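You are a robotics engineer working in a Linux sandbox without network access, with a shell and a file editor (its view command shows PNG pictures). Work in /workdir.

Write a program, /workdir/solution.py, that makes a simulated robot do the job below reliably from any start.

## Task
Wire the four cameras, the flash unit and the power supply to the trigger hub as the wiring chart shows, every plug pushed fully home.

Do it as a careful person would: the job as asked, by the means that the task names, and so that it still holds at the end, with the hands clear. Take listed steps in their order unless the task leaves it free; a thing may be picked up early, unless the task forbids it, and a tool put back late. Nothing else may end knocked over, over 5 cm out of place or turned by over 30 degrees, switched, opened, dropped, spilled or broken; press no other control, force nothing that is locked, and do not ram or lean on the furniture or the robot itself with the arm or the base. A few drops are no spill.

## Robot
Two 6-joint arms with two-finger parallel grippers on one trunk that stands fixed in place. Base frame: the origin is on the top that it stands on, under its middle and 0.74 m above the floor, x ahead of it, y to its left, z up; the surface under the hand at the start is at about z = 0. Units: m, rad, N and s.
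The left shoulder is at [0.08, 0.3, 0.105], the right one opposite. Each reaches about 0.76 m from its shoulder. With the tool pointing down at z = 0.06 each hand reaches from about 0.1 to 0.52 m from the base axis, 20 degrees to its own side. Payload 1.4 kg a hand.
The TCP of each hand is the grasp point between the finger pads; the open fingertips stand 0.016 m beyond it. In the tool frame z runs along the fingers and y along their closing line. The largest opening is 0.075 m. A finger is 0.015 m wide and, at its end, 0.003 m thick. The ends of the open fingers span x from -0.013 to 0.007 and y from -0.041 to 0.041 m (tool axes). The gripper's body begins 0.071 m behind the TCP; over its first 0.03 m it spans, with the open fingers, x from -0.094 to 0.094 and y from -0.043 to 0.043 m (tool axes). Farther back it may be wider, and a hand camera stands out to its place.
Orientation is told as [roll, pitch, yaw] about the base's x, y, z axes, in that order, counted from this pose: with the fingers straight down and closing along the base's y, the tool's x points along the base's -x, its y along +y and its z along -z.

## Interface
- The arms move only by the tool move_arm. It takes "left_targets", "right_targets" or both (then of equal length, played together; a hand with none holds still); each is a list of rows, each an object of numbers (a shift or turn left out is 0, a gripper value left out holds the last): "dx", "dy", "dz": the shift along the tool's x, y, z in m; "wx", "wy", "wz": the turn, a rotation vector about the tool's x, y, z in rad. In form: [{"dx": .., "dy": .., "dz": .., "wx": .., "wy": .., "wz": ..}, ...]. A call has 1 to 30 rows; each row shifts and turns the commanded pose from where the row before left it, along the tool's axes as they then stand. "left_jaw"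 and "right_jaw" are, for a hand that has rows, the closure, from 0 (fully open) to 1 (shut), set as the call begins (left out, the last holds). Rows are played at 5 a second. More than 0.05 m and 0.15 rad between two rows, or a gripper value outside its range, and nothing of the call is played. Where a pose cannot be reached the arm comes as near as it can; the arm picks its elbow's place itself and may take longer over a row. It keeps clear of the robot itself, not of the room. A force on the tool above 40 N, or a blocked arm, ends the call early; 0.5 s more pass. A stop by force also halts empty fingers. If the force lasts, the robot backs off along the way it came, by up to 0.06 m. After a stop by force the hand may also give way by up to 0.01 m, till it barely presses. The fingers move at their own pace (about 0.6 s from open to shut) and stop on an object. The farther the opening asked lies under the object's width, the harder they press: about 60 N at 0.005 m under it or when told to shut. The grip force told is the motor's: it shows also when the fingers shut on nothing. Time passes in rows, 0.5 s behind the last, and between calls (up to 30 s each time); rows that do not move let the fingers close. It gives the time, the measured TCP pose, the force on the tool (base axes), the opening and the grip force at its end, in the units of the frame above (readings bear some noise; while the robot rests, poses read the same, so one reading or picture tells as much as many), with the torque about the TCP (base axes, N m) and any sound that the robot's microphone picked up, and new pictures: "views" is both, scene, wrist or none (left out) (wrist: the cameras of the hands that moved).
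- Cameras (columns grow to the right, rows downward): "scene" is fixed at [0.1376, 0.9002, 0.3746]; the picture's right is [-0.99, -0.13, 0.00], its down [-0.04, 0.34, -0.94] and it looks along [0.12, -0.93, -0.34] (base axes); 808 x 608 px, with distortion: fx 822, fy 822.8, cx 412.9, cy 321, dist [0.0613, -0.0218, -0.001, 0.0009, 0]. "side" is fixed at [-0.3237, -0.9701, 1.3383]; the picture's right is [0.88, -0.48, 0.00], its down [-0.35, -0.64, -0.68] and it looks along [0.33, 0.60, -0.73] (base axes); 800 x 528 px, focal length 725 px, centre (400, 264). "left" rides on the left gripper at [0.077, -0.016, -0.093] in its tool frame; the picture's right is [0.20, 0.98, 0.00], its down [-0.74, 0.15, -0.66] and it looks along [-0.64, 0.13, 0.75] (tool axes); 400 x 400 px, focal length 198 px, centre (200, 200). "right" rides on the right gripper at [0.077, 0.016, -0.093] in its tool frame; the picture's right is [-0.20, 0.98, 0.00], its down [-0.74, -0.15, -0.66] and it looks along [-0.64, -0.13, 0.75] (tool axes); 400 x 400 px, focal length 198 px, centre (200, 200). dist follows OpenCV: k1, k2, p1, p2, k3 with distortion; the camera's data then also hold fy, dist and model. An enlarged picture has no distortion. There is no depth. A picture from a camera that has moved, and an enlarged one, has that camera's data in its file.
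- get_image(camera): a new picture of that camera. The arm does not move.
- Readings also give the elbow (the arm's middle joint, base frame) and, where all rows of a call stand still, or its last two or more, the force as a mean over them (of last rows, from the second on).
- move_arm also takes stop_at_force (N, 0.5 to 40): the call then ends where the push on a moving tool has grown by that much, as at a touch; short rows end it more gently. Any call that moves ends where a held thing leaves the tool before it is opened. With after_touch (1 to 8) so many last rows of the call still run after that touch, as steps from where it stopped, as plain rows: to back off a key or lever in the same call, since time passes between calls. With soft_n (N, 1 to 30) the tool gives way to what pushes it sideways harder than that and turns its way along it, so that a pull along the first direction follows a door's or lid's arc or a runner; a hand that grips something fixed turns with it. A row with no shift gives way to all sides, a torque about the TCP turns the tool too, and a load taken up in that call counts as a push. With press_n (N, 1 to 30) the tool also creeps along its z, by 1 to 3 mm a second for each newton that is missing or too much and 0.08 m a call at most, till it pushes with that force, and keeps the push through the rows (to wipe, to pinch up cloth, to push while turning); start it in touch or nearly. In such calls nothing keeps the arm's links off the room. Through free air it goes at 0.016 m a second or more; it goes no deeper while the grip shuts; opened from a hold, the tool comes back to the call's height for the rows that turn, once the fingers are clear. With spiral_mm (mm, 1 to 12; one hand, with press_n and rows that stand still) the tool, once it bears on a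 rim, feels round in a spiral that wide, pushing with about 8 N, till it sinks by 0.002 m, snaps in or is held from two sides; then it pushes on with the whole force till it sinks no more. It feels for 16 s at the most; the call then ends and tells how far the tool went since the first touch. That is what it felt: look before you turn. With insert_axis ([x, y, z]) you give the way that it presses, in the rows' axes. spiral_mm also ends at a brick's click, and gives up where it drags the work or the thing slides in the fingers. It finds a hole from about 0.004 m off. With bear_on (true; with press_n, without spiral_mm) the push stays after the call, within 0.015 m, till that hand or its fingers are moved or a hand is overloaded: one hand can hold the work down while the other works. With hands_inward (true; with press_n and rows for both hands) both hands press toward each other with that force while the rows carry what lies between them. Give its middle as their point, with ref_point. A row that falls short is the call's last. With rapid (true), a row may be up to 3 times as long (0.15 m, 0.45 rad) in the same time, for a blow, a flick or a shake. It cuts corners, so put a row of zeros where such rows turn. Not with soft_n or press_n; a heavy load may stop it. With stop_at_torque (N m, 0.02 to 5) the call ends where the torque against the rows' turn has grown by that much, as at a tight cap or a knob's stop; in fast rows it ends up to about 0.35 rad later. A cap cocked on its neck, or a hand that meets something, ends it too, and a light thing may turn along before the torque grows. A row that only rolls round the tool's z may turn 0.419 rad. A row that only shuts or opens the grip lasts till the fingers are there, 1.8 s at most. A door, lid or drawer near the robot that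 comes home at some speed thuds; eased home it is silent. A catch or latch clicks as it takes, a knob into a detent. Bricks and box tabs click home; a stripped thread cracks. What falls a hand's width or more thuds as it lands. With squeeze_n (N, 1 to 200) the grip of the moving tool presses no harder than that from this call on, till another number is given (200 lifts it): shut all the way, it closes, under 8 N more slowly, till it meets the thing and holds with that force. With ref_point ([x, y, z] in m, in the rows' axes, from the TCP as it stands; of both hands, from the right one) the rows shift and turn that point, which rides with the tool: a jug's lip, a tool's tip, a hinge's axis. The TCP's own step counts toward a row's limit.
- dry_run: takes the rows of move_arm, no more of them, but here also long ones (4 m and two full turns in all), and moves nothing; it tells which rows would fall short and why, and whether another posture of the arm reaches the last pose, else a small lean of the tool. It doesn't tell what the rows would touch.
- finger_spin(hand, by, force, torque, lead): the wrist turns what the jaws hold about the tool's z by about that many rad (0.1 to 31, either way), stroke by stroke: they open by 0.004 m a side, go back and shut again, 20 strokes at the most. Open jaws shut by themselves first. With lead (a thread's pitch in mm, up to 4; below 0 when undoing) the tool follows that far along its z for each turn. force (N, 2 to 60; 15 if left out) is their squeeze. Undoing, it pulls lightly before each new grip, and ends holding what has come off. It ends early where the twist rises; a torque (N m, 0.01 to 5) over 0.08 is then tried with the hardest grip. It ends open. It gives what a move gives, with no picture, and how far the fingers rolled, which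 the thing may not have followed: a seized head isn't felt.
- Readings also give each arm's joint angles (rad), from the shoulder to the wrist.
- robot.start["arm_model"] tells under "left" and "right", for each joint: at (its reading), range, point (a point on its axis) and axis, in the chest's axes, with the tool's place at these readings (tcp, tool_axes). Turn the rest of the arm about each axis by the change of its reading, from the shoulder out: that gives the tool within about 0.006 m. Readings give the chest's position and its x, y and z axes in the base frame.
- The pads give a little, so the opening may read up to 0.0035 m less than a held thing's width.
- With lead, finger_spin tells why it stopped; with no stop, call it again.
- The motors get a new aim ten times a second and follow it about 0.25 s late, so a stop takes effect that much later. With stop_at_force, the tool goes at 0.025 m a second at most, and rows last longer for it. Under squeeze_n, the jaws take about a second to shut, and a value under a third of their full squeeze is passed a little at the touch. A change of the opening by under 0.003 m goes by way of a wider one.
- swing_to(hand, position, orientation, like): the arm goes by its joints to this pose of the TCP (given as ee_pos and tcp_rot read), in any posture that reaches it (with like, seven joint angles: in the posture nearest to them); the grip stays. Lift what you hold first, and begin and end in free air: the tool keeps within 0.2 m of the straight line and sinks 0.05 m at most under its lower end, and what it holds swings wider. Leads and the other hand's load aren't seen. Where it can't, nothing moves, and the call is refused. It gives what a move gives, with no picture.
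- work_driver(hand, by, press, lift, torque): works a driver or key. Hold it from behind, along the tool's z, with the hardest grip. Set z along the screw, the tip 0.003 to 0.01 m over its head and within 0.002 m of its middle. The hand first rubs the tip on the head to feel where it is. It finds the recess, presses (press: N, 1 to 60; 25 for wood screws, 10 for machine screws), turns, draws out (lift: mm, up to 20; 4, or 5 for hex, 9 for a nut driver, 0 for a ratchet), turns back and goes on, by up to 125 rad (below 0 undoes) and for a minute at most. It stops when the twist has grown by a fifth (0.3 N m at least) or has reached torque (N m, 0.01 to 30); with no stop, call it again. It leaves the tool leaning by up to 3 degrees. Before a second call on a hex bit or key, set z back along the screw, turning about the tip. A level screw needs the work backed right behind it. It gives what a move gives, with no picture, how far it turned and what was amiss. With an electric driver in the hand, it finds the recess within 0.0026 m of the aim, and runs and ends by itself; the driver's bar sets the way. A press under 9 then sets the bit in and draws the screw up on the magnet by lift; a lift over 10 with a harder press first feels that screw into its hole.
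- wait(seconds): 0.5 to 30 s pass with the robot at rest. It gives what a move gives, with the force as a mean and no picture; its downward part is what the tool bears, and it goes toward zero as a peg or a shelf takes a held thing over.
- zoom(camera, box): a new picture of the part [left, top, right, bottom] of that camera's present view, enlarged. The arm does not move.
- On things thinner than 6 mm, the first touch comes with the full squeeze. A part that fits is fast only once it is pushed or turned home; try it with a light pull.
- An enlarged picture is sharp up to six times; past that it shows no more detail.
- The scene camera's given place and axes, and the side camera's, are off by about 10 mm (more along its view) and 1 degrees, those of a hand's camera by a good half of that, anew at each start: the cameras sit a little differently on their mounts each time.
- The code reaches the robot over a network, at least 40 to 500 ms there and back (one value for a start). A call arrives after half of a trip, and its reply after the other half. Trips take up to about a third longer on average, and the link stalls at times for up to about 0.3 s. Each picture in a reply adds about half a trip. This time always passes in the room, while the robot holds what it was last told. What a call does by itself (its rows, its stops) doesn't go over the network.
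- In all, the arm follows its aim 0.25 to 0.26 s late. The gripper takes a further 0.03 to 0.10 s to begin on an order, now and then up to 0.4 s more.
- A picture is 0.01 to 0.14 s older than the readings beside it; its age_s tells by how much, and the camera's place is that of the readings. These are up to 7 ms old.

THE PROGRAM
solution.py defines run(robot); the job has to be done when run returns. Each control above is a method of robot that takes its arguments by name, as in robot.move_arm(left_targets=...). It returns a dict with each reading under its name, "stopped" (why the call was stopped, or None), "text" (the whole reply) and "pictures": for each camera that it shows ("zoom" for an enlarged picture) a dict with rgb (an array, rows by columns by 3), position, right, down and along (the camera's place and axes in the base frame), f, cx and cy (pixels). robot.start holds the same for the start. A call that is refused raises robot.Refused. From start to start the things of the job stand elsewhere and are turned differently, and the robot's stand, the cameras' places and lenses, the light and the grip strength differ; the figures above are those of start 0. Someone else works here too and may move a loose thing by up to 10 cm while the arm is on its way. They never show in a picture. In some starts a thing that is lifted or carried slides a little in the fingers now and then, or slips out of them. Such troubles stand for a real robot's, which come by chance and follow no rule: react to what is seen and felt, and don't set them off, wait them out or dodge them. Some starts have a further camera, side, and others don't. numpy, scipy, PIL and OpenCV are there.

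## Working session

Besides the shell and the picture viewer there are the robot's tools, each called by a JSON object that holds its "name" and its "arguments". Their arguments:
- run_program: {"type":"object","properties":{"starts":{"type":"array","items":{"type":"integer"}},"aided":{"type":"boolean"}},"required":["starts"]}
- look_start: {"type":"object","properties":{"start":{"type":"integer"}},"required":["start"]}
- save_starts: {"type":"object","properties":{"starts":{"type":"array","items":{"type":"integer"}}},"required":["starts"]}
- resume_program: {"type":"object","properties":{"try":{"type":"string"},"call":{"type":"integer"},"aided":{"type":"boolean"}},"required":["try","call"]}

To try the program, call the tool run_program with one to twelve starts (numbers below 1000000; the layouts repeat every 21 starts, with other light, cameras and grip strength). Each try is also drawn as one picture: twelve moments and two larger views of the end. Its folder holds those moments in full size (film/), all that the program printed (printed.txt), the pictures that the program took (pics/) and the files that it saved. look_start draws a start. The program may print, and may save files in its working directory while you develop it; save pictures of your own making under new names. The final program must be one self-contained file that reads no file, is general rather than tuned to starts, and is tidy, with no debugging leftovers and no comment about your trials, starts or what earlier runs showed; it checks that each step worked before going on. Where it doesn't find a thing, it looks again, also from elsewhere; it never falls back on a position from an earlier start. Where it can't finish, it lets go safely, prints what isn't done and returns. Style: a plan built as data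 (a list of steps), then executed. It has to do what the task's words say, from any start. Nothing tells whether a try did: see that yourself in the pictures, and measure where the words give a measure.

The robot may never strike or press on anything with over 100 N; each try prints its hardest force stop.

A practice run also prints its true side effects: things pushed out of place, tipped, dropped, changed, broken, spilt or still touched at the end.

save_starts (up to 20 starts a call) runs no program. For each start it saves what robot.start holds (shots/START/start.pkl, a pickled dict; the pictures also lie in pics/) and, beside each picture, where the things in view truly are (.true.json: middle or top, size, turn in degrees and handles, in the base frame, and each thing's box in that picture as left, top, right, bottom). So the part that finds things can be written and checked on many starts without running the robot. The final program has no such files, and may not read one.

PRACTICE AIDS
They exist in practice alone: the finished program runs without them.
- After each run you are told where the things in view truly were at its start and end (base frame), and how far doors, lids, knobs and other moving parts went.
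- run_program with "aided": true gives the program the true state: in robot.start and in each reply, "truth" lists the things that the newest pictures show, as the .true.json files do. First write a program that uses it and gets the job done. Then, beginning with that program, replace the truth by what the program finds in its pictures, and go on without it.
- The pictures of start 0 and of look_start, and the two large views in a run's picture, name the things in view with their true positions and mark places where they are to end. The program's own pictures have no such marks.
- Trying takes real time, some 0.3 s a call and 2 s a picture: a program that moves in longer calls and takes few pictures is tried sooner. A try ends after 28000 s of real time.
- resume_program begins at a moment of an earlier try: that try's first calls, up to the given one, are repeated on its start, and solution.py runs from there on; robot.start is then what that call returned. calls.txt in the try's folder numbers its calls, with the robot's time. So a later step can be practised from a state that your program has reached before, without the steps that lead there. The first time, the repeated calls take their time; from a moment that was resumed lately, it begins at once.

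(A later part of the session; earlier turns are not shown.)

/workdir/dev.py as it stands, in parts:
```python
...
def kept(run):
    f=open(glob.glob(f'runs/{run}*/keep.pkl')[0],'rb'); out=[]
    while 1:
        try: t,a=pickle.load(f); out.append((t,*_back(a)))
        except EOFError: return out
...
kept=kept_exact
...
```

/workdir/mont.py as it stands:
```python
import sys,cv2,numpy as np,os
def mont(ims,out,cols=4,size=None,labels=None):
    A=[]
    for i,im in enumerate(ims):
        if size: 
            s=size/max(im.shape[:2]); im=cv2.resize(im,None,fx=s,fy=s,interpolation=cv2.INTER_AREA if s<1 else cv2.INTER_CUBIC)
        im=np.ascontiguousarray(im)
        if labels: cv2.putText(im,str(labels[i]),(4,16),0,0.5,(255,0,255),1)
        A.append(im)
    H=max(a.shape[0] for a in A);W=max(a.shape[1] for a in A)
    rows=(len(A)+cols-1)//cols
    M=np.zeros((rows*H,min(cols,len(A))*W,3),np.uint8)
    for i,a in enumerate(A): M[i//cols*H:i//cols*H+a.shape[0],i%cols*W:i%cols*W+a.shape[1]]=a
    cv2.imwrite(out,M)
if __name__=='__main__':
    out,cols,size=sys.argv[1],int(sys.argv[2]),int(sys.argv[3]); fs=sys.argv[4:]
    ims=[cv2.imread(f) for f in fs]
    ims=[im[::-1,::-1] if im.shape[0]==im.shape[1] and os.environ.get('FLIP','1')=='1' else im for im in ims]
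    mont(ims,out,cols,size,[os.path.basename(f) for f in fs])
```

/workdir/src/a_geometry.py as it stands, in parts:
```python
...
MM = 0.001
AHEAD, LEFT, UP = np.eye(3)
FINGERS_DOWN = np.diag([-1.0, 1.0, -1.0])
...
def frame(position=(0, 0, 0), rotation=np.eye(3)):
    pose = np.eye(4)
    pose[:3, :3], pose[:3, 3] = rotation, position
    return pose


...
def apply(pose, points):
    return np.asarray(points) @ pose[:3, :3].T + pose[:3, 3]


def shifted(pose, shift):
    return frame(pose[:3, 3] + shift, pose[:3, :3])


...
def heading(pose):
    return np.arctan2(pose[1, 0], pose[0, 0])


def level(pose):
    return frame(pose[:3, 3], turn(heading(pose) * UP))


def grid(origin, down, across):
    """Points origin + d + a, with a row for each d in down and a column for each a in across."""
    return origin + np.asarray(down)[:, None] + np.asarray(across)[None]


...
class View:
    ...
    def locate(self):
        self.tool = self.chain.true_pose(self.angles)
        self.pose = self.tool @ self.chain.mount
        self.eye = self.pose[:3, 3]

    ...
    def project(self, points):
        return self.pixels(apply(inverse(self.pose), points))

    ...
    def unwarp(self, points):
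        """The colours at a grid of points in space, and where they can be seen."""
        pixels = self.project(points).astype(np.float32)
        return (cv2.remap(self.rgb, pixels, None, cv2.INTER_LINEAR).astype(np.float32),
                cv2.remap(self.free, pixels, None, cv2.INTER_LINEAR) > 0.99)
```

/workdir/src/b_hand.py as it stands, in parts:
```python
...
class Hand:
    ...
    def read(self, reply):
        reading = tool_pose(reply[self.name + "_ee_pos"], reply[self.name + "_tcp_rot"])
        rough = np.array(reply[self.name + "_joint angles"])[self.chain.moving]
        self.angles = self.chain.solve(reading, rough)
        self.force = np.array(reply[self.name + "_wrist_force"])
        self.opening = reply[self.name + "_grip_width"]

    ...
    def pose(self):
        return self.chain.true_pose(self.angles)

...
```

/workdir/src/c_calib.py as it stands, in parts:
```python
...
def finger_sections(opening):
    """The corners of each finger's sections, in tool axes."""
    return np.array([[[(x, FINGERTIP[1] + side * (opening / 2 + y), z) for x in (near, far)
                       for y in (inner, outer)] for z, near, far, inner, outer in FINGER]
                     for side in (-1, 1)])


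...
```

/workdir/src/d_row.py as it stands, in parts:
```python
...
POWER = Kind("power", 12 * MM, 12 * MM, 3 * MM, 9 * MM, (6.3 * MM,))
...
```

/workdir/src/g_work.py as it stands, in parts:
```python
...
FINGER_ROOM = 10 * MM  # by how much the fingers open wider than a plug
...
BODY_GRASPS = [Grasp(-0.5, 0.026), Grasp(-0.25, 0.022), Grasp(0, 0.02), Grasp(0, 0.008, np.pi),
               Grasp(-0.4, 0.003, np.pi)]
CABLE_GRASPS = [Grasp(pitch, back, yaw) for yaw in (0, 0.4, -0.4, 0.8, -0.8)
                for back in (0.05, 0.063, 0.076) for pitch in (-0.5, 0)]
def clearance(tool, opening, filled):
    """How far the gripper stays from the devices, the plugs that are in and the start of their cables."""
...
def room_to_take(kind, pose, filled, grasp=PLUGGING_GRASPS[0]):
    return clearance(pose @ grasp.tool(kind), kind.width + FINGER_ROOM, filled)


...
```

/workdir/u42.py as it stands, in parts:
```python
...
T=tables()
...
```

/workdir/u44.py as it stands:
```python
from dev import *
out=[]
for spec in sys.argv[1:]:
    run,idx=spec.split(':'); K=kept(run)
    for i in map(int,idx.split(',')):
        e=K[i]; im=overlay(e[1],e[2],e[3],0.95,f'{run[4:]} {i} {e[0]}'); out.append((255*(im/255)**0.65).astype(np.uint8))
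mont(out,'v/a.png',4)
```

```bash
cd /workdir && cat src/e_table.py src/d_row.py | head -260
```

```text
# ---------------------------------------------------------------- the leads on the table

ROW_ENDS = (-0.331, 0.336)  # the y between which the devices stand
CABLE_LENGTH = 0.34


@dataclass(eq=False)
class Plug:
    """A loose plug. Its frame lies in the middle of its body's front, with x along the tip."""
    kind: Kind
    pose: np.ndarray
    score: float = 0.0
    seen: bool = True  # whether pose is where it was last seen, rather than a guess

    @property
    def middle(self):
        return apply(self.pose, -BODY / 2 * AHEAD)

    @property
    def tail(self):
        return apply(self.pose, -(BODY + RELIEF) * AHEAD)


def plug_pose(middle, angle):
    return frame(middle, turn(angle * UP)) @ frame(BODY / 2 * AHEAD)


def ramp_up(values, low, high):
    return np.clip((values - low) / (high - low), 0, 1)


def lead_colours(colours, seen):
    """For each kind, how much each pixel has its lead's colour rather than the table's."""
    red, green, blue = np.moveaxis(np.log(colours + 8), -1, 0)
    warmth, redness = red - blue, red - green
    wood = seen & (warmth > 0.3) & (warmth < 1.4) & (redness > 0.05) & (redness < 0.5)
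    if wood.sum() < 200:
        return {kind: np.zeros_like(red) for kind in KINDS}
    orange = 0.6 * redness + 0.4 * warmth
    clipped = ramp_up(colours[..., 0], 245, 254)  # there is more red than such a pixel tells
    warmth, light = warmth / np.median(warmth[wood]), red - np.median(red[wood])
    return {DATA: ramp_up(warmth, 0.88, 0.5) * ramp_up(light, -0.15, -0.35),
            SYNC: ramp_up(warmth, 0.65, 0.35) * ramp_up(light, -0.35, -0.2),
            POWER: ramp_up(orange - np.median(orange[wood]) + 0.07 * clipped, 0.14, 0.29)}


def behind_devices(points, eye):
    """Whether the devices hide these points of the table from an eye in front of them."""
    part = eye[0] / np.minimum(eye[0] - points[..., 0], -1e-6)
    crossing = eye[1] + part * (points[..., 1] - eye[1])
    low, high = np.minimum(crossing, points[..., 1]), np.maximum(crossing, points[..., 1])
    return (points[..., 0] > -0.001) & (high > ROW_ENDS[0]) & (low < ROW_ENDS[1])


def plug_zones(kind, angle, pitch):
    """Averaging weights for a plug that points this way: its body, its cable and what is round it."""
    steps = np.arange(-int(0.034 / pitch), int(0.034 / pitch) + 1) * pitch
    y, x = np.meshgrid(steps, steps)
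    along = (x * np.cos(angle) + y * np.sin(angle)) / MM
    aside = np.abs(y * np.cos(angle) - x * np.sin(angle)) / MM
    half, tip = kind.width / 2 / MM, kind.tip / MM
    core, flanks, cable, sides, neck, ahead = (zone / zone.sum() for zone in (
        (np.abs(along) < 13) & (aside < 3),
        (np.abs(along) < 13) & (aside > 3) & (aside < half - 0.5),
        (along > -32) & (along < -16) & (aside < 1.8),
        (np.abs(along) < 13) & (aside > half + 2.5) & (aside < half + 6),
        (along > -28) & (along < -18) & (aside > 5.5) & (aside < 9),
        (along > 16 + tip) & (along < 24 + tip) & (aside < 4)))
    return np.array([0.2 * core + 0.8 * flanks, cable, 0.45 * sides + 0.35 * neck + 0.2 * ahead], np.float32)


class TableMap:
    """Where the leads' colours lie on the table, put together from views.

    colour comes from the best view of each place. lying is that part of it on which the
    other views agree, so that it leaves out what hangs in the air.
    """

    def __init__(self, views, low, high, pitch=1.25 * MM, height=0.005):
        self.low, self.pitch = np.array(low), pitch
        xs, ys = (np.arange(a, b, pitch) for a, b in zip(low, high))
        self.points = grid(height * UP, np.outer(xs, AHEAD), np.outer(ys, LEFT))
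        weights, shares = [], []
        for view in views:
            colours, seen = view.unwarp(self.points)
            seen &= ~behind_devices(self.points, view.eye)
            sight = view.eye - self.points
            weights.append(seen * view.focal / 1000 * sight[..., 2] ** 2 / np.sum(sight ** 2, -1) ** 1.5)
            shares.append(lead_colours(colours, seen))
        weights = np.array(weights)
        total, good = np.sum(weights ** 6, axis=0) + 1e-9, weights > 0.3 * weights.max(axis=0)
        self.seen, self.colour, self.lying = total > 1e-5, {}, {}
        for kind in KINDS:
            layers = np.array([share[kind] for share in shares])
            self.colour[kind] = (self.seen * np.sum(weights ** 6 * layers, axis=0) / total).astype(np.float32)
            agreed = np.where(good, ndimage.maximum_filter(layers, (1, 3, 3)), 1).min(axis=0)
            self.lying[kind] = np.minimum(self.colour[kind], agreed).astype(np.float32)

    def at(self, image, points):
        cells = (points[..., :2] - self.low) / self.pitch
        return ndimage.map_coordinates(image, np.moveaxis(cells, -1, 0), order=1)

    def plugs(self, kind, least=0.4, hints=()):
        """Everything that looks like a plug of this kind, the best first.

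        hints are plugs, each with a factor for how much more likely one is to lie just so.
        """
        angles = np.linspace(-np.pi, np.pi, 72, endpoint=False)
        zones = np.array([plug_zones(kind, angle, self.pitch) for angle in angles])
        size = zones.shape[-1]
        filled = ndimage.uniform_filter(self.colour[kind], round(0.006 / self.pitch)) > 0.75

        def means(image, zone):
            windows = sliding_window_view(np.pad(image, size // 2), (size, size))[filled]
            return windows.reshape(-1, size ** 2) @ zones[:, zone].reshape(-1, size ** 2).T

        body = means(0.6 * self.colour[kind] + 0.4 * self.lying[kind], 0)
        around = means(0.3 * self.colour[kind] + 0.7 * self.lying[kind], 2)
        scores = body * (0.7 + 0.3 * means(self.colour[kind], 1) - around)
        scores *= 0.9 + 0.1 * np.cos(angles)  # in doubt, a plug points to the devices
        points, found = self.points[filled], []
        for plug, factor in hints:
            scores[np.ix_(np.linalg.norm(points - plug.middle, axis=1) < 0.015,
                          np.abs(wrap(angles - heading(plug.pose))) < 0.5)] *= factor
        best = scores.max(axis=1)
        while best.max(initial=0) > least:
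            i = best.argmax()
            pose = plug_pose([*points[i, :2], kind.height / 2], angles[scores[i].argmax()])
            found.append(Plug(kind, pose, float(best[i])))
            local = np.abs(apply(inverse(pose), points) + BODY / 2 * AHEAD)
            best[(local[:, 0] < 0.026) & (local[:, 1] < 0.011)] = 0
        return found

    def follow(self, plug, others):
        """Follow a plug's cable. Gives, for each of the other plugs, the cost of reaching it and the way there."""
        step, bends = 0.005, np.array([0, -0.1, 0.1, -0.22, 0.22, -0.38, 0.38])
        cable = ndimage.maximum_filter(cv2.GaussianBlur(self.colour[plug.kind], (0, 0), 0.6), 2)
        cable = np.where(self.seen, np.minimum(cable / 0.7, 1), 0.6)
        trails = (plug.tail[:2] + np.outer([-0.002, 0, 0.002], plug.pose[:2, 1]))[:, None]
        angles, costs = np.full(3, heading(plug.pose) + np.pi), np.zeros(3)
        arrivals = [(np.inf, None)] * len(others)
        for length in np.arange(step, CABLE_LENGTH + 0.05, step):
            angles = (angles[:, None] + bends).ravel()
            places = np.repeat(trails[:, -1], len(bends), 0) + step * np.c_[np.cos(angles), np.sin(angles)]
            costs = (costs[:, None] + 4 * bends ** 2).ravel() + 1 - self.at(cable, places)
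            order = np.argsort(costs)
            cells = np.round(np.c_[places / 0.002, angles / 0.2]).astype(int)[order] @ (1, 1000, 10 ** 6)
            best = order[np.sort(np.unique(cells, return_index=True)[1])[:300]]
            places, angles, costs = places[best], angles[best], costs[best]
            trails = np.concatenate([trails[best // len(bends)], places[:, None]], axis=1)
            for k, other in enumerate(others):
                totals = (costs + np.sum((places - other.tail[:2]) ** 2, axis=1) / 0.005 ** 2
                          + wrap(angles - heading(other.pose)) ** 2 / 0.4 ** 2 + ((length - CABLE_LENGTH) / 0.015) ** 2)
                if totals.min() < arrivals[k][0]:
                    arrivals[k] = totals.min(), trails[totals.argmin()]
        return arrivals


# ---------------------------------------------------------------- the row of devices

@dataclass(frozen=True)
class Kind:
    """The measures of a kind of plug and its socket."""
    name: str
    width: float
    height: float
    rounding: float
    tip: float
    hole: tuple


BODY, RELIEF = 28 * MM, 9 * MM
DATA = Kind("data", 17 * MM, 11 * MM, 2.5 * MM, 9 * MM, (13.0 * MM, 5.5 * MM))
POWER = Kind("power", 12 * MM, 12 * MM, 3 * MM, 9 * MM, (6.3 * MM,))
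SYNC = Kind("sync", 12 * MM, 12 * MM, 3 * MM, 14 * MM, (4.3 * MM,))
KINDS = (DATA, POWER, SYNC)


@dataclass(frozen=True)
class Socket:
    name: str
    kind: Kind
    y: float

    @property
    def place(self):
        return self.y * LEFT + SOCKET_HEIGHT * UP


SOCKET_HEIGHT = 0.050
SUPPLY, FLASH = Socket("the supply's OUT", POWER, 0.3), Socket("the flash's SYNC", SYNC, -0.3)
HUB_POWER, HUB_FLASH = Socket("POWER", POWER, 0.1), Socket("FLASH", SYNC, -0.1)
HUB_PORTS = [Socket(f"CAM {i + 1}", DATA, 0.06 - 0.04 * i) for i in range(4)]
CAMERAS = [Socket(f"camera {i + 1} from the left", DATA, y)
           for i, y in enumerate((0.228, 0.165, -0.165, -0.228))]
SOCKETS = [SUPPLY, FLASH, HUB_POWER, HUB_FLASH, *HUB_PORTS, *CAMERAS]
HUES = {"red": (0, 14), "yellow": (48, 10), "green": (125, 35), "blue": (220, 30)}  # middle, width
CHART_DEPTH = 0.13


def outline_kernels(kind, pitch):
    """The direction in which it gets brighter round a socket's hole, across and down."""
    steps = np.arange(-int(0.009 / pitch), int(0.009 / pitch) + 1) * pitch
    across, down = np.meshgrid(steps, steps)
    if kind is DATA:
        outside = np.maximum(abs(across) - kind.hole[0] / 2, abs(down) - kind.hole[1] / 2)
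    else:
        outside = np.hypot(across, down) - kind.hole[0] / 2
    down, across = np.gradient(np.tanh(outside / (0.35 * MM)))
    across *= 2 if kind is DATA else 1
    total = np.hypot(across, down).sum()
    return (across / total).astype(np.float32), (down / total).astype(np.float32)


def socket_likeness(view, points, kind, pitch):
    """How like a socket each of a grid of points looks, and how much of its outline shows."""
    colours, seen = view.unwarp(points)
    seen = ndimage.binary_erosion(seen, iterations=3, border_value=1)
    light = cv2.GaussianBlur(np.log(colours.max(axis=2) + 15), (0, 0), 0.25 * MM / pitch)
    down, across = np.gradient(light, pitch / MM)
    scale = (seen / (np.hypot(across, down) + 0.15)).astype(np.float32)
    kernels = outline_kernels(kind, pitch)
    likeness = sum(cv2.filter2D(slope * scale, -1, kernel)
                   for slope, kernel in zip((across, down), kernels))
    return likeness, cv2.filter2D(seen.astype(np.float32), -1, np.hypot(*kernels))


def front_plane(points):
    """A frame on the upright plane on which most low features lie, its x pointing away."""
    points = points[(points[:, 2] > 0.015) & (points[:, 2] < 0.065) & (points[:, 0] > 0.3)]
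    edges, slopes = np.arange(0.3, 0.62, 0.0005), np.arange(-0.3, 0.3, 0.002)
    votes = [np.histogram(points[:, 0] - slope * points[:, 1], edges)[0] for slope in slopes]
    i, j = peak(ndimage.gaussian_filter1d(np.array(votes, float), 2))
    near = np.abs(points[:, 0] - slopes[i] * points[:, 1] - edges[j]) < 0.002
    if near.sum() < 15:
        raise Trouble("the devices' front faces were not found")
    slope, distance = np.polyfit(points[near, 1], points[near, 0], 1)
    return frame(distance * AHEAD, turn(-np.arctan(slope) * UP))


def row_on_plane(views, plane):
    """The row's frame: where on the plane the pattern of the twelve sockets fits best."""
    pitch = 0.5 * MM
    ys, zs = np.arange(-0.48, 0.48, pitch), np.arange(0.025, 0.07, pitch)
    points = apply(plane, grid(0, np.outer(zs, UP), np.outer(ys, LEFT)))
    best = {kind: ndimage.maximum_filter(
        np.max([socket_likeness(view, points, kind, pitch)[0] for view in views], axis=0), 9)
        for kind in KINDS}
    score = sum(np.roll(best[socket.kind], -round(socket.y / pitch), axis=1) for socket in SOCKETS)
    i, j = peak(ndimage.gaussian_filter(score, 3))
    return plane @ frame(ys[j] * LEFT + (zs[i] - SOCKET_HEIGHT) * UP)


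def socket_sightings(views, row):
    """Each clear sight of a socket: the view's number, the socket and the ray in camera axes."""
    pitch, sightings = 0.2 * MM, []
    steps = np.arange(-80, 81) * pitch
    near = np.hypot(*np.meshgrid(steps, steps)) < 0.007
    for (number, view), socket in itertools.product(enumerate(views), SOCKETS):
        sight = socket.place - apply(inverse(row), view.eye)
```

```bash
cd /workdir && grep -n "table t" runs/035_start87/dbg.txt | head -12; rm -f v/a.png; python u44.py 035_start87:55,56,57,58,80,81,82,83
```

```text
7:      [2 table t=236]
26:      [10 table t=354]
45:      [18 table t=451]
65:      [26 table t=538]
83:      [34 table t=615]
104:      [43 table t=709]
128:      [54 table t=830]
136:      [59 table t=871]
144:      [64 table t=913]
152:      [69 table t=955]
160:      [74 table t=1000]
168:      [79 table t=1045]
```

View /workdir/v/a.png

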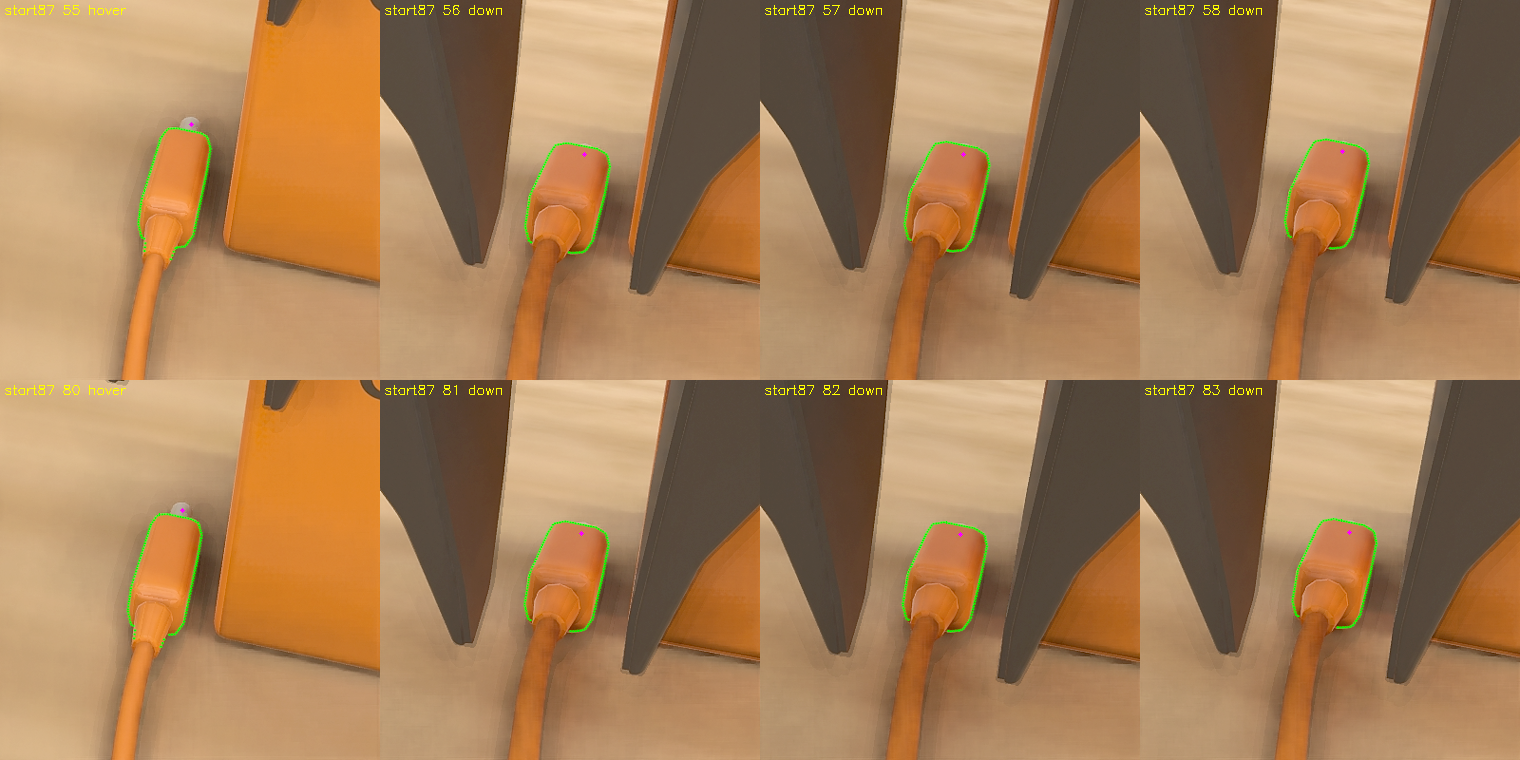

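```bash
cd /workdir && for d in runs/0[23]*_start{3,24,45,66,87}; do [ -f $d/dbg.txt ] && echo "== $d" && grep -A5 "^RELAY power" $d/dbg.txt | cut -c1-130 | head -7; done 2>/dev/null; grep -n "finger_sections" -B8 -A14 src/c_calib.py | head -70; ls runs/035_start87 runs/035_start87/film
```

```text
== runs/029_start3
== runs/030_start24
RELAY power [ 12.5 343.7   6. ] 0 -> [-57.5 318.7   6. ] -7 left -0.5 0.05 0 POWER
   hover [-2.1  4.9  0. ] [1.3 2.7 0.6] z 6.0 [0.75, 0.29]
   down [-0.4 -2.9  4.3] z 5.5 0.75 [-0.5  0.1  1.4] [ 0.1  1.1 -2.7]
   down [-1.1 -3.3  3.6] z 5.1 0.74 [-2.6 -0.6  4.1] [ 0.8  3.1 -5. ]
   down [-2.  -2.8  2.5] z 4.7 0.74 [-5.4 -1.4  5.5] [ 2.2  4.2 -5. ]
   closed 1.6 [-6.7 -1.   5.5]
== runs/031_start45
RELAY power [ 10.  343.7   6. ] 0 -> [-57.5 318.7   6. ] -7 left -0.5 0.05 0 POWER
   hover [1.3 5.3 0.6] [2.2 2.5 1. ] z 6.6 [0.77, 0.26]
   down [ 0.8 -2.   8. ] z 5.8 0.83 [-3.2 -1.4  2.5] [-0.7  1.2 -5. ]
   down [-0.1 -1.6  5.9] z 5.0 0.83 [-3.4  0.2  6.8] [-0.8  2.4 -5. ]
   down [-1.3 -1.   5. ] z 5.0 0.82 [-6.8 -0.9  3.6] [-0.1  2.7 -5. ]
   closed 2.0 [-6.3 -0.8  5. ]
== runs/033_start66
RELAY power [ 11.2 345.    6. ] 0 -> [-57.5 320.    6. ] -7 left -0.5 0.05 0 POWER
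   hover [ 0.8  3.3 -0.5] [2.  2.1 0.7] z 5.5 [0.75, 0.01, 0.75]
   down [ 0.4 -1.8  6.3] z 4.7 0.82 [-2.8 -0.3  2.7] [-0.6  1.1 -4.1]
   down [-1.2 -1.4  3.6] z 4.1 0.81 [-9.9 -1.7  3.1] [ 0.2  1.6 -5. ]
   down [-2.  -1.4  3.1] z 4.0 0.81 [-5.5 -1.   4.8] [ 1.5  2.  -5. ]
   closed 1.8 [-5.8 -1.1  4.1]
--
== runs/035_start87
RELAY power [ 10. 345.   6.] 0 -> [-57.5 320.    6. ] -7 left -0.5 0.05 0 POWER
   hover [ 0.8  3.3 -0.2] [1.3 2.  0.7] z 5.8 [0.75, 0.75]
   down [ 0.1 -3.   7.7] z 5.0 0.83 [-3.9 -0.6  3. ] [-0.1  1.8 -5. ]
   down [-0.4 -3.2  6.9] z 4.5 0.82 [-6.6 -1.   7.2] [ 0.1  3.6 -5. ]
   down [-1.5 -2.7  5.8] z 4.2 0.82 [-10.3  -1.8   7.4] [ 1.2  4.7 -5. ]
TROUBLE something is in the fingers' way
--
19-    """Mark the gripper in a view, after a full view of the same camera in which it is marked."""
20-    scale = model.focal / view.focal
21-    warp = np.c_[scale * np.eye(2), model.centre - scale * view.centre]
22-    view.free = cv2.warpAffine(model.free, warp, view.free.shape, borderMode=cv2.BORDER_REPLICATE,
23-                               flags=cv2.INTER_LINEAR | cv2.WARP_INVERSE_MAP)
24-    return view
25-
26-
27:def finger_sections(opening):
28-    """The corners of each finger's sections, in tool axes."""
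29-    return np.array([[[(x, FINGERTIP[1] + side * (opening / 2 + y), z) for x in (near, far)
30-                       for y in (inner, outer)] for z, near, far, inner, outer in FINGER]
31-                     for side in (-1, 1)])
32-
33-
34-def mask_fingers(view, opening):
35-    """Mark the fingers in a view, from their shape."""
36-    covered = np.zeros(view.free.shape, np.uint8)
37:    for finger in view.pixels(apply(inverse(view.chain.mount), finger_sections(opening))):
38-        for part in (finger[:2], finger[1:3]):
39-            cv2.fillConvexPoly(covered, cv2.convexHull(part.reshape(-1, 2).round().astype(np.int32)), 1)
40-    view.free = view.free * ~ndimage.binary_dilation(covered, iterations=2)
41-    return view
42-
43-
44-def fingertip_rays(views):
45-    """Rays to the two fingertips, in the camera's axes, the one at the tool's -y first."""
46-    dark = gripper_silhouette(views)
47-    middle = int(views[0].pixels(inverse(views[0].chain.mount)[:3, 3])[0])
48-    tips = []
49-    for columns in (slice(0, middle), slice(middle, None)):
50-        half = np.zeros_like(dark)
51-        half[:, columns] = dark[:, columns]
runs/035_start87:
calls.txt
dbg.txt
film
film.png
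keep.pkl
pics
printed.txt
solution.py

runs/035_start87/film:
00_0s.png
01_44s.png
02_87s.png
03_177s.png
04_247s.png
05_349s.png
06_486s.png
07_674s.png
08_883s.png
09_1086s.png
10_1275s.png
11_1489s.png
```

```bash
cd /workdir && sed -n 1,18p src/c_calib.py; cat > u64.py <<'E'
from dev import *
K=kept('035_start87'); e=K[55]; pose=level(e[3]); print(pose[:3,3]*1000)
for g in BODY_GRASPS+CABLE_GRASPS[:12]:
    print(g, round(room_to_take(POWER,pose,(),g)*1000,1))
for i in (56,58):
    v=K[i][1]; print(apply(v.tool,finger_sections(0.022)).reshape(2,-1,4,3)[0].round(4)*1000)
E
python u64.py; cat runs/035_start87/printed.txt; python - <<'E'
import json,glob
for f in glob.glob('/workdir/shots/3/pics/*scene*.true.json'):
    for t in json.load(open(f))['things']:
        if 'plug' not in t['name']: print(t)
E
```

```text
# ---------------------------------------------------------------- calibration

FINGERTIP = np.array([6.5, 2.5, 16.0]) * MM  # midway between the fingers' near corners, in tool axes
# Sections of a finger: z, its near and far x, and its inner and outer y from the opening's edge.
FINGER = np.array([[16.0, 6.5, -5.4, 0.0, 2.8], [-10.8, 6.3, -30.0, 0.75, 7.6],
                   [-48.0, 6.0, -50.0, 3.0, 23.3], [-71.0, 20.0, -94.0, 3.0, 26.0]]) * MM
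ERROR_SPREAD = np.array([0.025, 0.015, 0.015, 0.05, 0.04, 0.06] + [0.006] * 3 + [0.01] * 3 + [0.003] * 3)


def gripper_silhouette(views):
    """What stays dark in all these equally framed views, which is the gripper."""
    brightest = np.max([view.rgb.max(axis=2) for view in views], axis=0)
    level, _ = cv2.threshold(brightest, 0, 255, cv2.THRESH_OTSU)
    labels, _ = ndimage.label(brightest < level)
    return ndimage.binary_fill_holes(np.isin(labels, labels[-1][labels[-1] > 0]))


def mask_gripper(view, model):
[ 24.76 348.3    5.81]
Grasp(pitch=-0.5, back=0.026, yaw=0.0) -14.8
Grasp(pitch=-0.25, back=0.022, yaw=0.0) -18.1
Grasp(pitch=0, back=0.02, yaw=0.0) -20.0
Grasp(pitch=0, back=0.008, yaw=3.141592653589793) -16.7
Grasp(pitch=-0.4, back=0.003, yaw=3.141592653589793) -22.1
Grasp(pitch=-0.5, back=0.05, yaw=0) 5.8
Grasp(pitch=0, back=0.05, yaw=0) -20.0
Grasp(pitch=-0.5, back=0.063, yaw=0) 13.0
Grasp(pitch=0, back=0.063, yaw=0) -18.7
Grasp(pitch=-0.5, back=0.076, yaw=0) 19.9
Grasp(pitch=0, back=0.076, yaw=0) -13.0
Grasp(pitch=-0.5, back=0.05, yaw=0.4) -4.8
Grasp(pitch=0, back=0.05, yaw=0.4) -8.3
Grasp(pitch=-0.5, back=0.063, yaw=0.4) 6.1
Grasp(pitch=0, back=0.063, yaw=0.4) -6.7
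Grasp(pitch=-0.5, back=0.076, yaw=0.4) 13.0
Grasp(pitch=0, back=0.076, yaw=0.4) -1.5
[[[-24.8 334.2   8.2]
  [-24.8 331.4   8.2]
  [-14.4 334.4  14. ]
  [-14.4 331.6  14. ]]

 [[-37.7 333.7  31.7]
  [-37.7 326.8  31.7]
  [ -6.1 334.1  49.4]
  [ -6.  327.3  49.5]]

 [[-55.6 331.6  64.3]
  [-55.5 311.3  64.5]
  [ -6.8 332.3  91.7]
  [ -6.6 312.   91.9]]

 [[-79.1 331.6  77.5]
  [-78.9 308.6  77.8]
  [ 20.3 333.  133.2]
  [ 20.5 310.  133.5]]]
[[[-25.9 335.3   5.4]
  [-25.9 332.5   5.5]
  [-15.5 335.5  11.2]
  [-15.5 332.7  11.3]]

 [[-38.8 335.1  28.9]
  [-38.8 328.2  29. ]
  [ -7.2 335.6  46.7]
  [ -7.2 328.8  46.8]]

 [[-56.8 333.5  61.5]
  [-56.7 313.3  62. ]
  [ -8.  334.4  88.9]
  [ -7.9 314.1  89.4]]

 [[-80.3 333.8  74.7]
  [-80.2 310.8  75.2]
  [ 19.1 335.5 130.5]
  [ 19.2 312.5 131.1]]]
plug in one end of the lead of the power supply: something is in the fingers' way
plug in one end of the lead of the power supply: something is in the fingers' way
plug in one end of the lead of the power supply: something is in the fingers' way
plug in one end of the lead of the power supply: something is in the fingers' way
plug in one end of the lead of the power supply: something is in the fingers' way
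All six leads are plugged in.
{'name': 'power lead', 'centre': [0.342, 0.419, 0.003], 'corners': [[0.293, 0.453, 0.002], [0.286, 0.389, 0.002], [0.426, 0.387, 0.006], [0.425, 0.455, 0.006]], 'top_z': 0.006, 'box': [157, 349, 230, 439]}
{'name': 'sync lead', 'centre': [0.233, -0.321, 0.003], 'corners': [[0.178, -0.299, 0.002], [0.185, -0.363, 0.002], [0.322, -0.335, 0.006], [0.306, -0.268, 0.006]], 'top_z': 0.006, 'box': [555, 219, 636, 296]}
{'name': 'data lead', 'centre': [0.277, 0.152, 0.004], 'corners': [[0.216, 0.146, 0.006], [0.248, 0.094, 0.002], [0.363, 0.174, 0.006], [0.323, 0.229, 0.006]], 'top_z': 0.006, 'box': [304, 324, 395, 392]}
{'name': 'data lead', 'centre': [0.256, 0.117, 0.004], 'corners': [[0.193, 0.107, 0.004], [0.325, 0.061, 0.006], [0.344, 0.122, 0.007], [0.215, 0.163, 0.002]], 'top_z': 0.007, 'box': [352, 315, 406, 400]}
{'name': 'data lead', 'centre': [0.307, 0.038, 0.003], 'corners': [[0.255, 0.07, 0.002], [0.25, 0.009, 0.002], [0.39, 0.004, 0.006], [0.39, 0.072, 0.006]], 'top_z': 0.006, 'box': [366, 270, 437, 354]}
{'name': 'data lead', 'centre': [0.261, -0.165, 0.003], 'corners': [[0.2, -0.16, 0.002], [0.223, -0.216, 0.002], [0.35, -0.158, 0.006], [0.32, -0.097, 0.006]], 'top_z': 0.006, 'box': [469, 249, 554, 320]}
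```

View /workdir/runs/035_start87/film/08_883s.png

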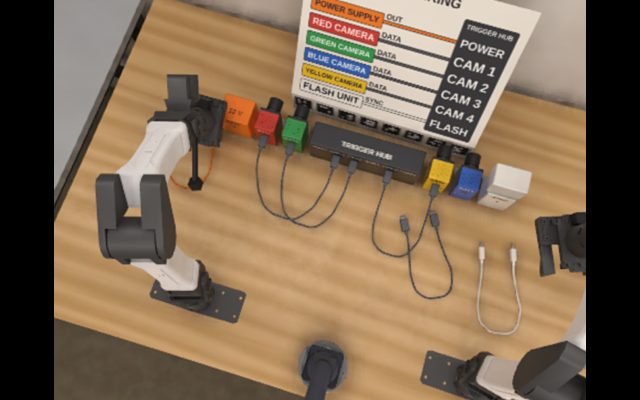

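```bash
cd /workdir && cat > u65.py <<'E'
from dev import *
import re
rows=[]
for d in sorted(glob.glob('runs/03[2-5]_start*')):
    run=d[5:]; L=open(d+'/dbg.txt').read().split('\n'); K=kept(run)
    downs=[e for e in K if e[0]=='down']; dl=[(i,l) for i,l in enumerate(L) if l.startswith('   down')]
    if len(downs)!=len(dl): print('mismatch',run); continue
    for e,(i,l) in zip(downs,dl):
        if L[i-1].startswith('   down'): continue
        off=np.array(re.search(r'\[(.*?)\]',l).group(1).split(),float)
        tool=shifted(e[1].tool,-off[2]*MM*UP)
        c=clearance(tool,e[2].width+FINGER_ROOM,())
        if c<0.016: rows.append((round(c*1000,1),run,e[2].name,(tool[:3,3]*1000).round(),off,round(np.degrees(np.arcsin(tool[0,2]))),l.split('[')[2]))
for r in sorted(rows,key=lambda r:r[0]): print(*r)
E
python u65.py
```

```text
Traceback (most recent call last):
  File "/workdir/u65.py", line 5, in <module>
    run=d[5:]; L=open(d+'/dbg.txt').read().split('\n'); K=kept(run)
                                                          ~~~~^^^^^
  File "/workdir/dev.py", line 64, in kept_exact
    f=open(f'runs/{run}/keep.pkl','rb'); out=[]
FileNotFoundError: [Errno 2] No such file or directory: 'runs/032_start42/keep.pkl'
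```

```bash
cd /workdir && sed -i "s/^for d in sorted(glob.glob('runs\/03\[2-5\]_start\*')):/for d in sorted(os.path.dirname(f) for f in glob.glob('runs\/03[1-5]_start*\/keep.pkl')):/" u65.py && python u65.py; df -h /workdir | tail -1
```

```text
2.0 031_start47 data [-74.  11.  18.] [-0.6 -2.4  1. ] -7 -0.8  0.5 -0.3] 
2.6 031_start47 data [-44.  20.  17.] [-1.1 -0.7  3. ] 1  1.9 -1.6  1.9] 
2.6 035_start89 data [ -43. -204.   18.] [ 0.4 -1.3  0.4] 22  2.5  1.  -0.5] 
2.7 035_start93 sync [ -68. -302.   18.] [ 0.1 -1.6  0.1] 17  1.5 -0.1  0.2] 
2.9 035_start92 sync [ -54. -273.   19.] [1.5 0.4 0.2] 28  2.3 -0.2  0.6] 
3.3 034_start71 sync [ -62. -314.   19.] [ 0.8 -3.   0.8] 20 -3.7 -1.2 -1.4] 
3.4 031_start47 data [-67.  25.  17.] [0.3 0.4 3.5] 1 -1.5  0.6  0.7] 
3.4 035_start92 sync [ -62. -312.   20.] [-0.6 -3.7 -0.5] 20  1.6  0.8 -0.1] 
3.6 033_start65 sync [ -62. -322.   18.] [ 0.9 -3.3  0.1] 18 -0.1 -0.2 -1. ] 
3.8 035_start86 sync [ -63. -320.   19.] [-0.3 -0.3  0. ] 19 -3.1 -1.1 -0.7] 
4.0 033_start66 power [-25. 344.  17.] [ 0.4 -1.8  6.3] 29 -2.8 -0.3  2.7] 
4.0 035_start97 sync [ -60. -311.   19.] [0.6 0.9 0. ] 29 -1.1  0.5  0. ] 
4.2 034_start76 sync [ -60. -312.   19.] [1.  0.7 0.3] 28 -1.1  0.5 -1.1] 
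4.3 034_start83 sync [ -63. -321.   18.] [-0.7 -2.7  0.3] 16 -2.7 -0.7 -0.9] 
4.5 034_start71 sync [ -56. -274.   19.] [-0.5 -0.7 -0.4] 28  0.9  0.6 -0.3] 
4.8 031_start45 power [-26. 344.  18.] [ 0.8 -2.   8. ] 29 -3.2 -1.4  2.5] 
5.1 034_start79 power [-32. 340.  17.] [ 0.4 -1.6  1.6] 23 -1.4 -0.6  0.6] 
5.1 034_start81 sync [ -66. -328.   19.] [ 1.4 -0.2  0.6] 25 0.2 0.3 0.9] 
5.4 034_start79 sync [ -61. -308.   19.] [0.4 0.3 0.7] 29 -1.3 -0.2  0.5] 
5.4 035_start87 power [-27. 343.  17.] [ 0.1 -3.5  9.1] 29 -5.1 -0.9  4.1] 
5.4 035_start87 power [-27. 344.  17.] [ 0.  -2.3  9. ] 29 -6.8 -1.5  2.2] 
5.5 031_start45 data [-38.  26.  17.] [-0.  1. -0.] 28 -1.3 -0.3 -0.3] 
5.5 034_start83 sync [ -59. -317.   18.] [1.  0.  0.7] 29  0.2  0.4 -1. ] 
5.6 035_start93 power [-30. 256.  17.] [ 1.1 -2.8  6.8] 29 -3.2 -0.8  3.7] 
5.7 035_start87 power [-27. 342.  17.] [-0.  -3.7  8.7] 29 -2.2 -0.3  6.2] 
5.8 035_start87 power [-27. 343.  18.] [ 0.1 -3.   7.7] 29 -3.9 -0.6  3. ] 
5.8 035_start87 power [-27. 343.  18.] [-0.1 -2.8  8.3] 29 -1.6  0.1  4.2] 
5.9 033_start64 data [-47. 101.  18.] [-0.4 -0.  -0.3] 25 -1.8  0.9 -1.1] 
5.9 033_start70 sync [ -56. -276.   18.] [ 2.1 -0.7 -0.3] 29  2.9 -0.9  0.2] 
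5.9 034_start76 power [-41. 187.  18.] [-0.2  0.2  0.8] 25  1.3 -0.2  0.7] 
5.9 035_start87 data [-38.  26.  18.] [-0.1  0.8  0.4] 27 -1.3  1.4 -0.9] 
6.0 033_start68 data [ -50. -213.   19.] [-0.  -0.8 -0.1] 28 -0.7 -1.2 -1.8] 
6.1 031_start43 data [-47. 102.  18.] [-0.2 -0.6 -0.5] 25 -2.1  0.5 -0.2] 
6.4 031_start57 data [-37.  95.  18.] [-0.2  0.2  1.4] 28 -1.6  0.4  0.9] 
6.4 031_start62 sync [ -60. -317.   19.] [ 1.3 -0.7  0.6] 28 -0.7 -0.2  0. ] 
6.4 034_start78 data [-37.  94.  18.] [-0.2  0.2 -0.3] 28  0.4 -0.4  0. ] 
6.4 035_start87 power [-28. 345.  19.] [ 0.5 -1.6  6.9] 29 -0.5  1.2  2.6] 
6.5 034_start79 data [ -47. -172.   19.] [-0.9 -1.  -0.3] 25  0.9  0.3 -1. ] 
6.5 034_start79 power [-47. 292.  18.] [ 0.2 -0.2  1.5] 19 -0.9  0.  -0.7] 
6.5 035_start97 power [-43. 189.  19.] [-0.3  0.7  0.1] 25  1.6 -0.2  0.2] 
6.8 033_start72 power [-33. 258.  19.] [-0.9 -0.4  1.2] 28 -2.   0.7 -0.6] 
6.8 034_start78 sync [ -66. -321.   19.] [-0.9  0.6 -0.3] 15  1.4  0.1 -0.2] 
7.0 033_start68 data [ -48. -212.   19.] [ 1.5 -0.  -0. ] 28  0.3  0.3 -0.9] 
7.2 035_start91 sync [ -58. -278.   18.] [ 0.6 -0.6  0.2] 29  1.  -0.3  0.1] 
7.3 034_start81 sync [ -74. -276.   19.] [ 0.1 -2.5  0.2] 19 -0.3  0.4 -0.6] 
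7.9 031_start47 data [ -37. -218.   18.] [1.2 0.9 0. ] 31 -1.8 -0.8 -0.1] 
8.1 031_start49 sync [ -58. -278.   19.] [ 0.8 -1.1  0.3] 29 0.1 0.4 0.8] 
9.1 033_start66 data [-37.  27.  17.] [ 0.4  0.4 -0.7] 29 -1.8  0.7 -1. ] 
9.1 033_start72 sync [ -75. -290.   19.] [ 0.  -0.6  0.6] 17  0.7 -0.4  0.3] 
9.5 033_start68 data [ -40. -161.   19.] [ 0.2 -0.  -0.1] 28 -0.6 -1.5  0.3] 
9.8 035_start93 sync [ -55. -360.   17.] [ 1.3 -0.3  0.2] 27 -1.1  1.  -0.6] 
9.9 033_start72 sync [ -55. -361.   18.] [ 1.  -1.3  0.6] 27 -1.1 -0.6 -0.8] 
10.1 033_start72 power [-41. 191.  19.] [0.5 0.4 0.5] 28  0.  -0.6 -0.9] 
10.1 033_start73 data [ -41. -150.   18.] [1.3 0.4 0.1] 28 0.4 0.5 0.4] 
10.2 034_start75 power [-46. 314.  18.] [ 0.  -0.8  0.1] 21  1.8 -0.6  0.2] 
10.2 034_start81 data [-50. 157.  18.] [-0.2 -2.  -0.2] 26  2.1 -1.3  1. ] 
10.8 033_start66 data [-36. -39.  18.] [ 0.9 -1.2 -0.6] 29 -3.1 -2.8 -1.7] 
11.0 035_start93 power [-42. 191.  18.] [-0.4  0.1  0.1] 28 -3.1  0.9 -0.7] 
11.3 031_start45 data [-37. -37.  18.] [ 1.9 -0.8 -0.2] 29 3.  4.1 1. ] 
11.3 033_start72 data [ -54. -216.   19.] [ 0.5  1.5 -0.1] 24 0.3 1.3 0.2] 
11.3 034_start111 sync [ -68. -325.   19.] [ 0.4 -0.2 -0.5] 14  3.2  1.7 -0.8] 
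11.3 034_start85 data [-48.  98.  17.] [-0.2 -1.9  0.4] 27 -2.  -0.7  0.3] 
11.7 035_start93 sync [ -67. -341.   18.] [-0.3  0.7 -0.1] 26 -1.3  0.2 -0.8] 
12.5 033_start82 data [-56.   3.  17.] [2.2 1.4 1.2] 23 -1.7  2.2 -0.3] 
12.6 035_start93 data [ -55. -217.   18.] [ 0.3 -1.4  0.6] 24 -1.2  0.4 -0.6] 
12.9 033_start68 data [-45. 200.  18.] [-0.5  0.1 -1. ] 29 -4.1  0.9 -1.1] 
12.9 033_start69 sync [ -72. -324.   20.] [ 0.1 -0.3  0.1] 14 -1.3 -0.7  0.3] 
12.9 035_start89 data [-45. 200.  18.] [-1.5 -0.1  0.8] 28  2.  -1.2  0.7] 
13.0 034_start90 sync [ -71. -325.   20.] [-0.5 -0.7 -0.1] 14 3.3 1.5 0.8] 
13.1 035_start95 data [ -62. -240.   19.] [ 0.3  0.1 -0.2] 28 -0.1  0.3  0.3] 
13.2 031_start47 data [ -40. -160.   18.] [ 1.5  1.  -0.2] 29 -1.7 -1.6 -0.6] 
13.2 035_start96 power [-50. 315.  19.] [-0.2  2.4 -0.3] 21 -5.5  0.1 -1.2] 
13.3 033_start72 sync [ -66. -343.   19.] [-0.2 -0.3 -0. ] 26 -1.7  1.2 -0.6] 
13.3 033_start74 data [ -62. -241.   19.] [ 0.8 -0.9  0.3] 28 2.9 1.3 0.9] 
13.4 031_start47 data [-45. 200.  18.] [ 0.8  0.  -0. ] 29 -0.6  0.2  0. ] 
13.4 035_start89 data [ -40. -162.   19.] [ 1.7 -1.3 -0.2] 29  1.2  1.  -0.1] 
13.4 035_start94 data [ -41. -148.   18.] [ 1.3  0.1 -0. ] 29 -0.5 -0.6 -1. ] 
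13.5 033_start66 power [-58. 297.  19.] [-0.3  0.5  0.6] 18 -1.   0.3 -0.5] 
13.5 034_start83 data [-56.  10.  18.] [ 0.9 -0.9  0.9] 23 -3.5 -2.4 -0.7] 
13.5 035_start94 data [-55.  20.  18.] [2.  0.7 0.6] 26 0.6 1.7 0.9] 
13.6 031_start53 data [ -62. -240.   19.] [0.7 0.1 0.1] 28  0.   0.6 -0.1] 
13.6 031_start62 data [-57.  10.  19.] [2.8 0.  0.4] 23 0.4 0.  0.5] 
13.6 034_start111 data [-45. -43.  18.] [1.1 0.4 0.4] 29  0.5 -0.5  0.3] 
13.6 035_start87 data [-39. -36.  19.] [-0.1  1.  -0.2] 29 1.5 1.3 1.8] 
13.8 033_start73 data [-58.  18.  19.] [ 0.6 -0.8  0. ] 26 0.6 1.6 0.2] 
13.9 031_start61 data [-58.   2.  19.] [-0.  -0.  -0.2] 24 -1.2  1.9 -0.3] 
13.9 034_start71 data [-52.  31.  19.] [-0.   0.3 -0.1] 27  0.3  0.3 -0.6] 
14.0 031_start48 data [-45. -42.  18.] [0.2 2.6 0.8] 29 -2.3  2.   0.3] 
14.1 033_start68 data [ -40. -163.   19.] [ 1.7 -1.1 -0.5] 29 -4.1 -2.1 -1.4] 
14.1 035_start92 data [-51.  31.  19.] [0.6 0.3 0.9] 27 -1.1  0.4 -0.7] 
14.2 033_start69 data [-46. -43.  18.] [ 1.  -0.2  2.3] 29 -1.4  2.   0.1] 
14.2 034_start90 data [-45. -44.  18.] [1.6 0.1 0.3] 29  2.  -2.5  1.1] 
14.4 035_start91 sync [ -59. -210.   19.] [ 0.7 -0.3 -0.1] 29 -0.8 -0.3 -0.8] 
14.7 034_start111 data [ -49. -108.   18.] [0.9 0.5 1.3] 29 -1.4 -1.8 -0.4] 
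15.0 035_start95 data [ -51. -174.   19.] [ 1.6 -1.8 -0.1] 28 0.6 0.4 0. ] 
15.9 031_start48 data [ -50. -114.   19.] [ 1.1 -0.2  0.1] 29 -1.  -0.3 -0.5] 
/dev/vda        252G   18G   65G  21% /
```

```bash
cd /workdir && cat > u66.py <<'E'
from dev import *
K=kept('035_start87'); V=[v for v in K[0][1] if v.focal<300]; out=[]
for yc in (0.27,-0.27):
  pts=grid(0,np.outer(np.arange(0.16,0,-0.0004),UP),np.outer(np.arange(yc+0.14,yc-0.14,-0.0004),LEFT))
  S=sorted(V,key=lambda v:-v.unwarp(pts)[1].mean()*(abs(heading(v.tool@frame(rotation=FINGERS_DOWN)))<1)-0.2*(v.project(np.array([0,yc,0.12]))[1]<395))[:2]
  for v in S:
    im=np.ascontiguousarray(cv2.remap(v.rgb,v.project(pts).astype(np.float32),None,cv2.INTER_CUBIC)[...,::-1])
    for z in range(0,160,10):
        r=int((160-z)/0.4); cv2.line(im,(0,r),(700,r),(0,255,0) if z%50==0 else (90,90,90),1); cv2.putText(im,str(z),(2,r-2),0,.4,(0,255,255))
    out.append(im)
mont(out,'v/a.png',2)
E
rm -f v/a.png; python u66.py
```

```text
(no output)
```

View /workdir/v/a.png

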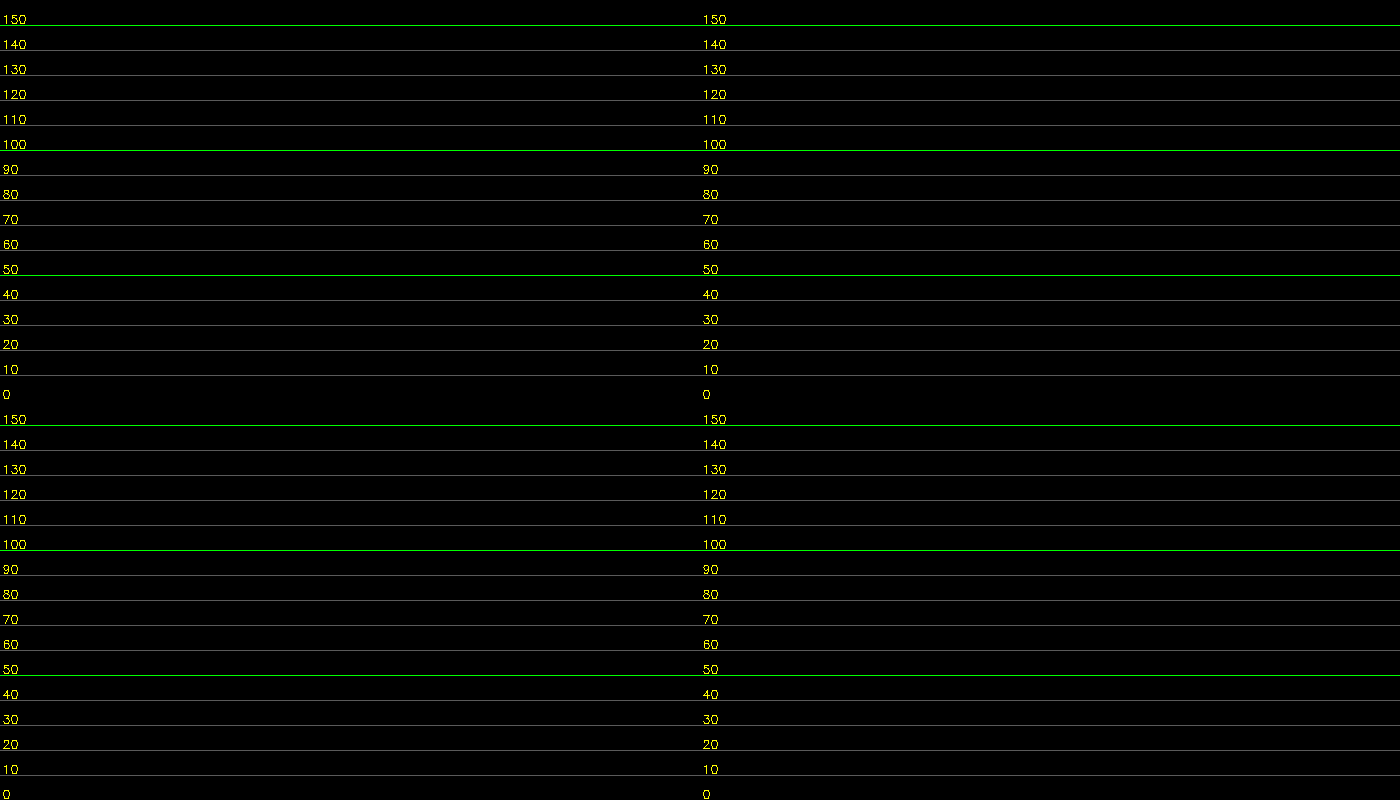

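```bash
cd /workdir && python - <<'E'
s=open('u66.py').read()
s=s.replace("out=[]\n","out=[]\nT=K[2][1]\nfor i,v in enumerate(V): v.chain=T[0 if i<len(V)//2 else -1].chain; v.locate()\n",1)
open('u66.py','w').write(s)
E
rm -f v/a.png; python u66.py
```

```text
(no output)
```

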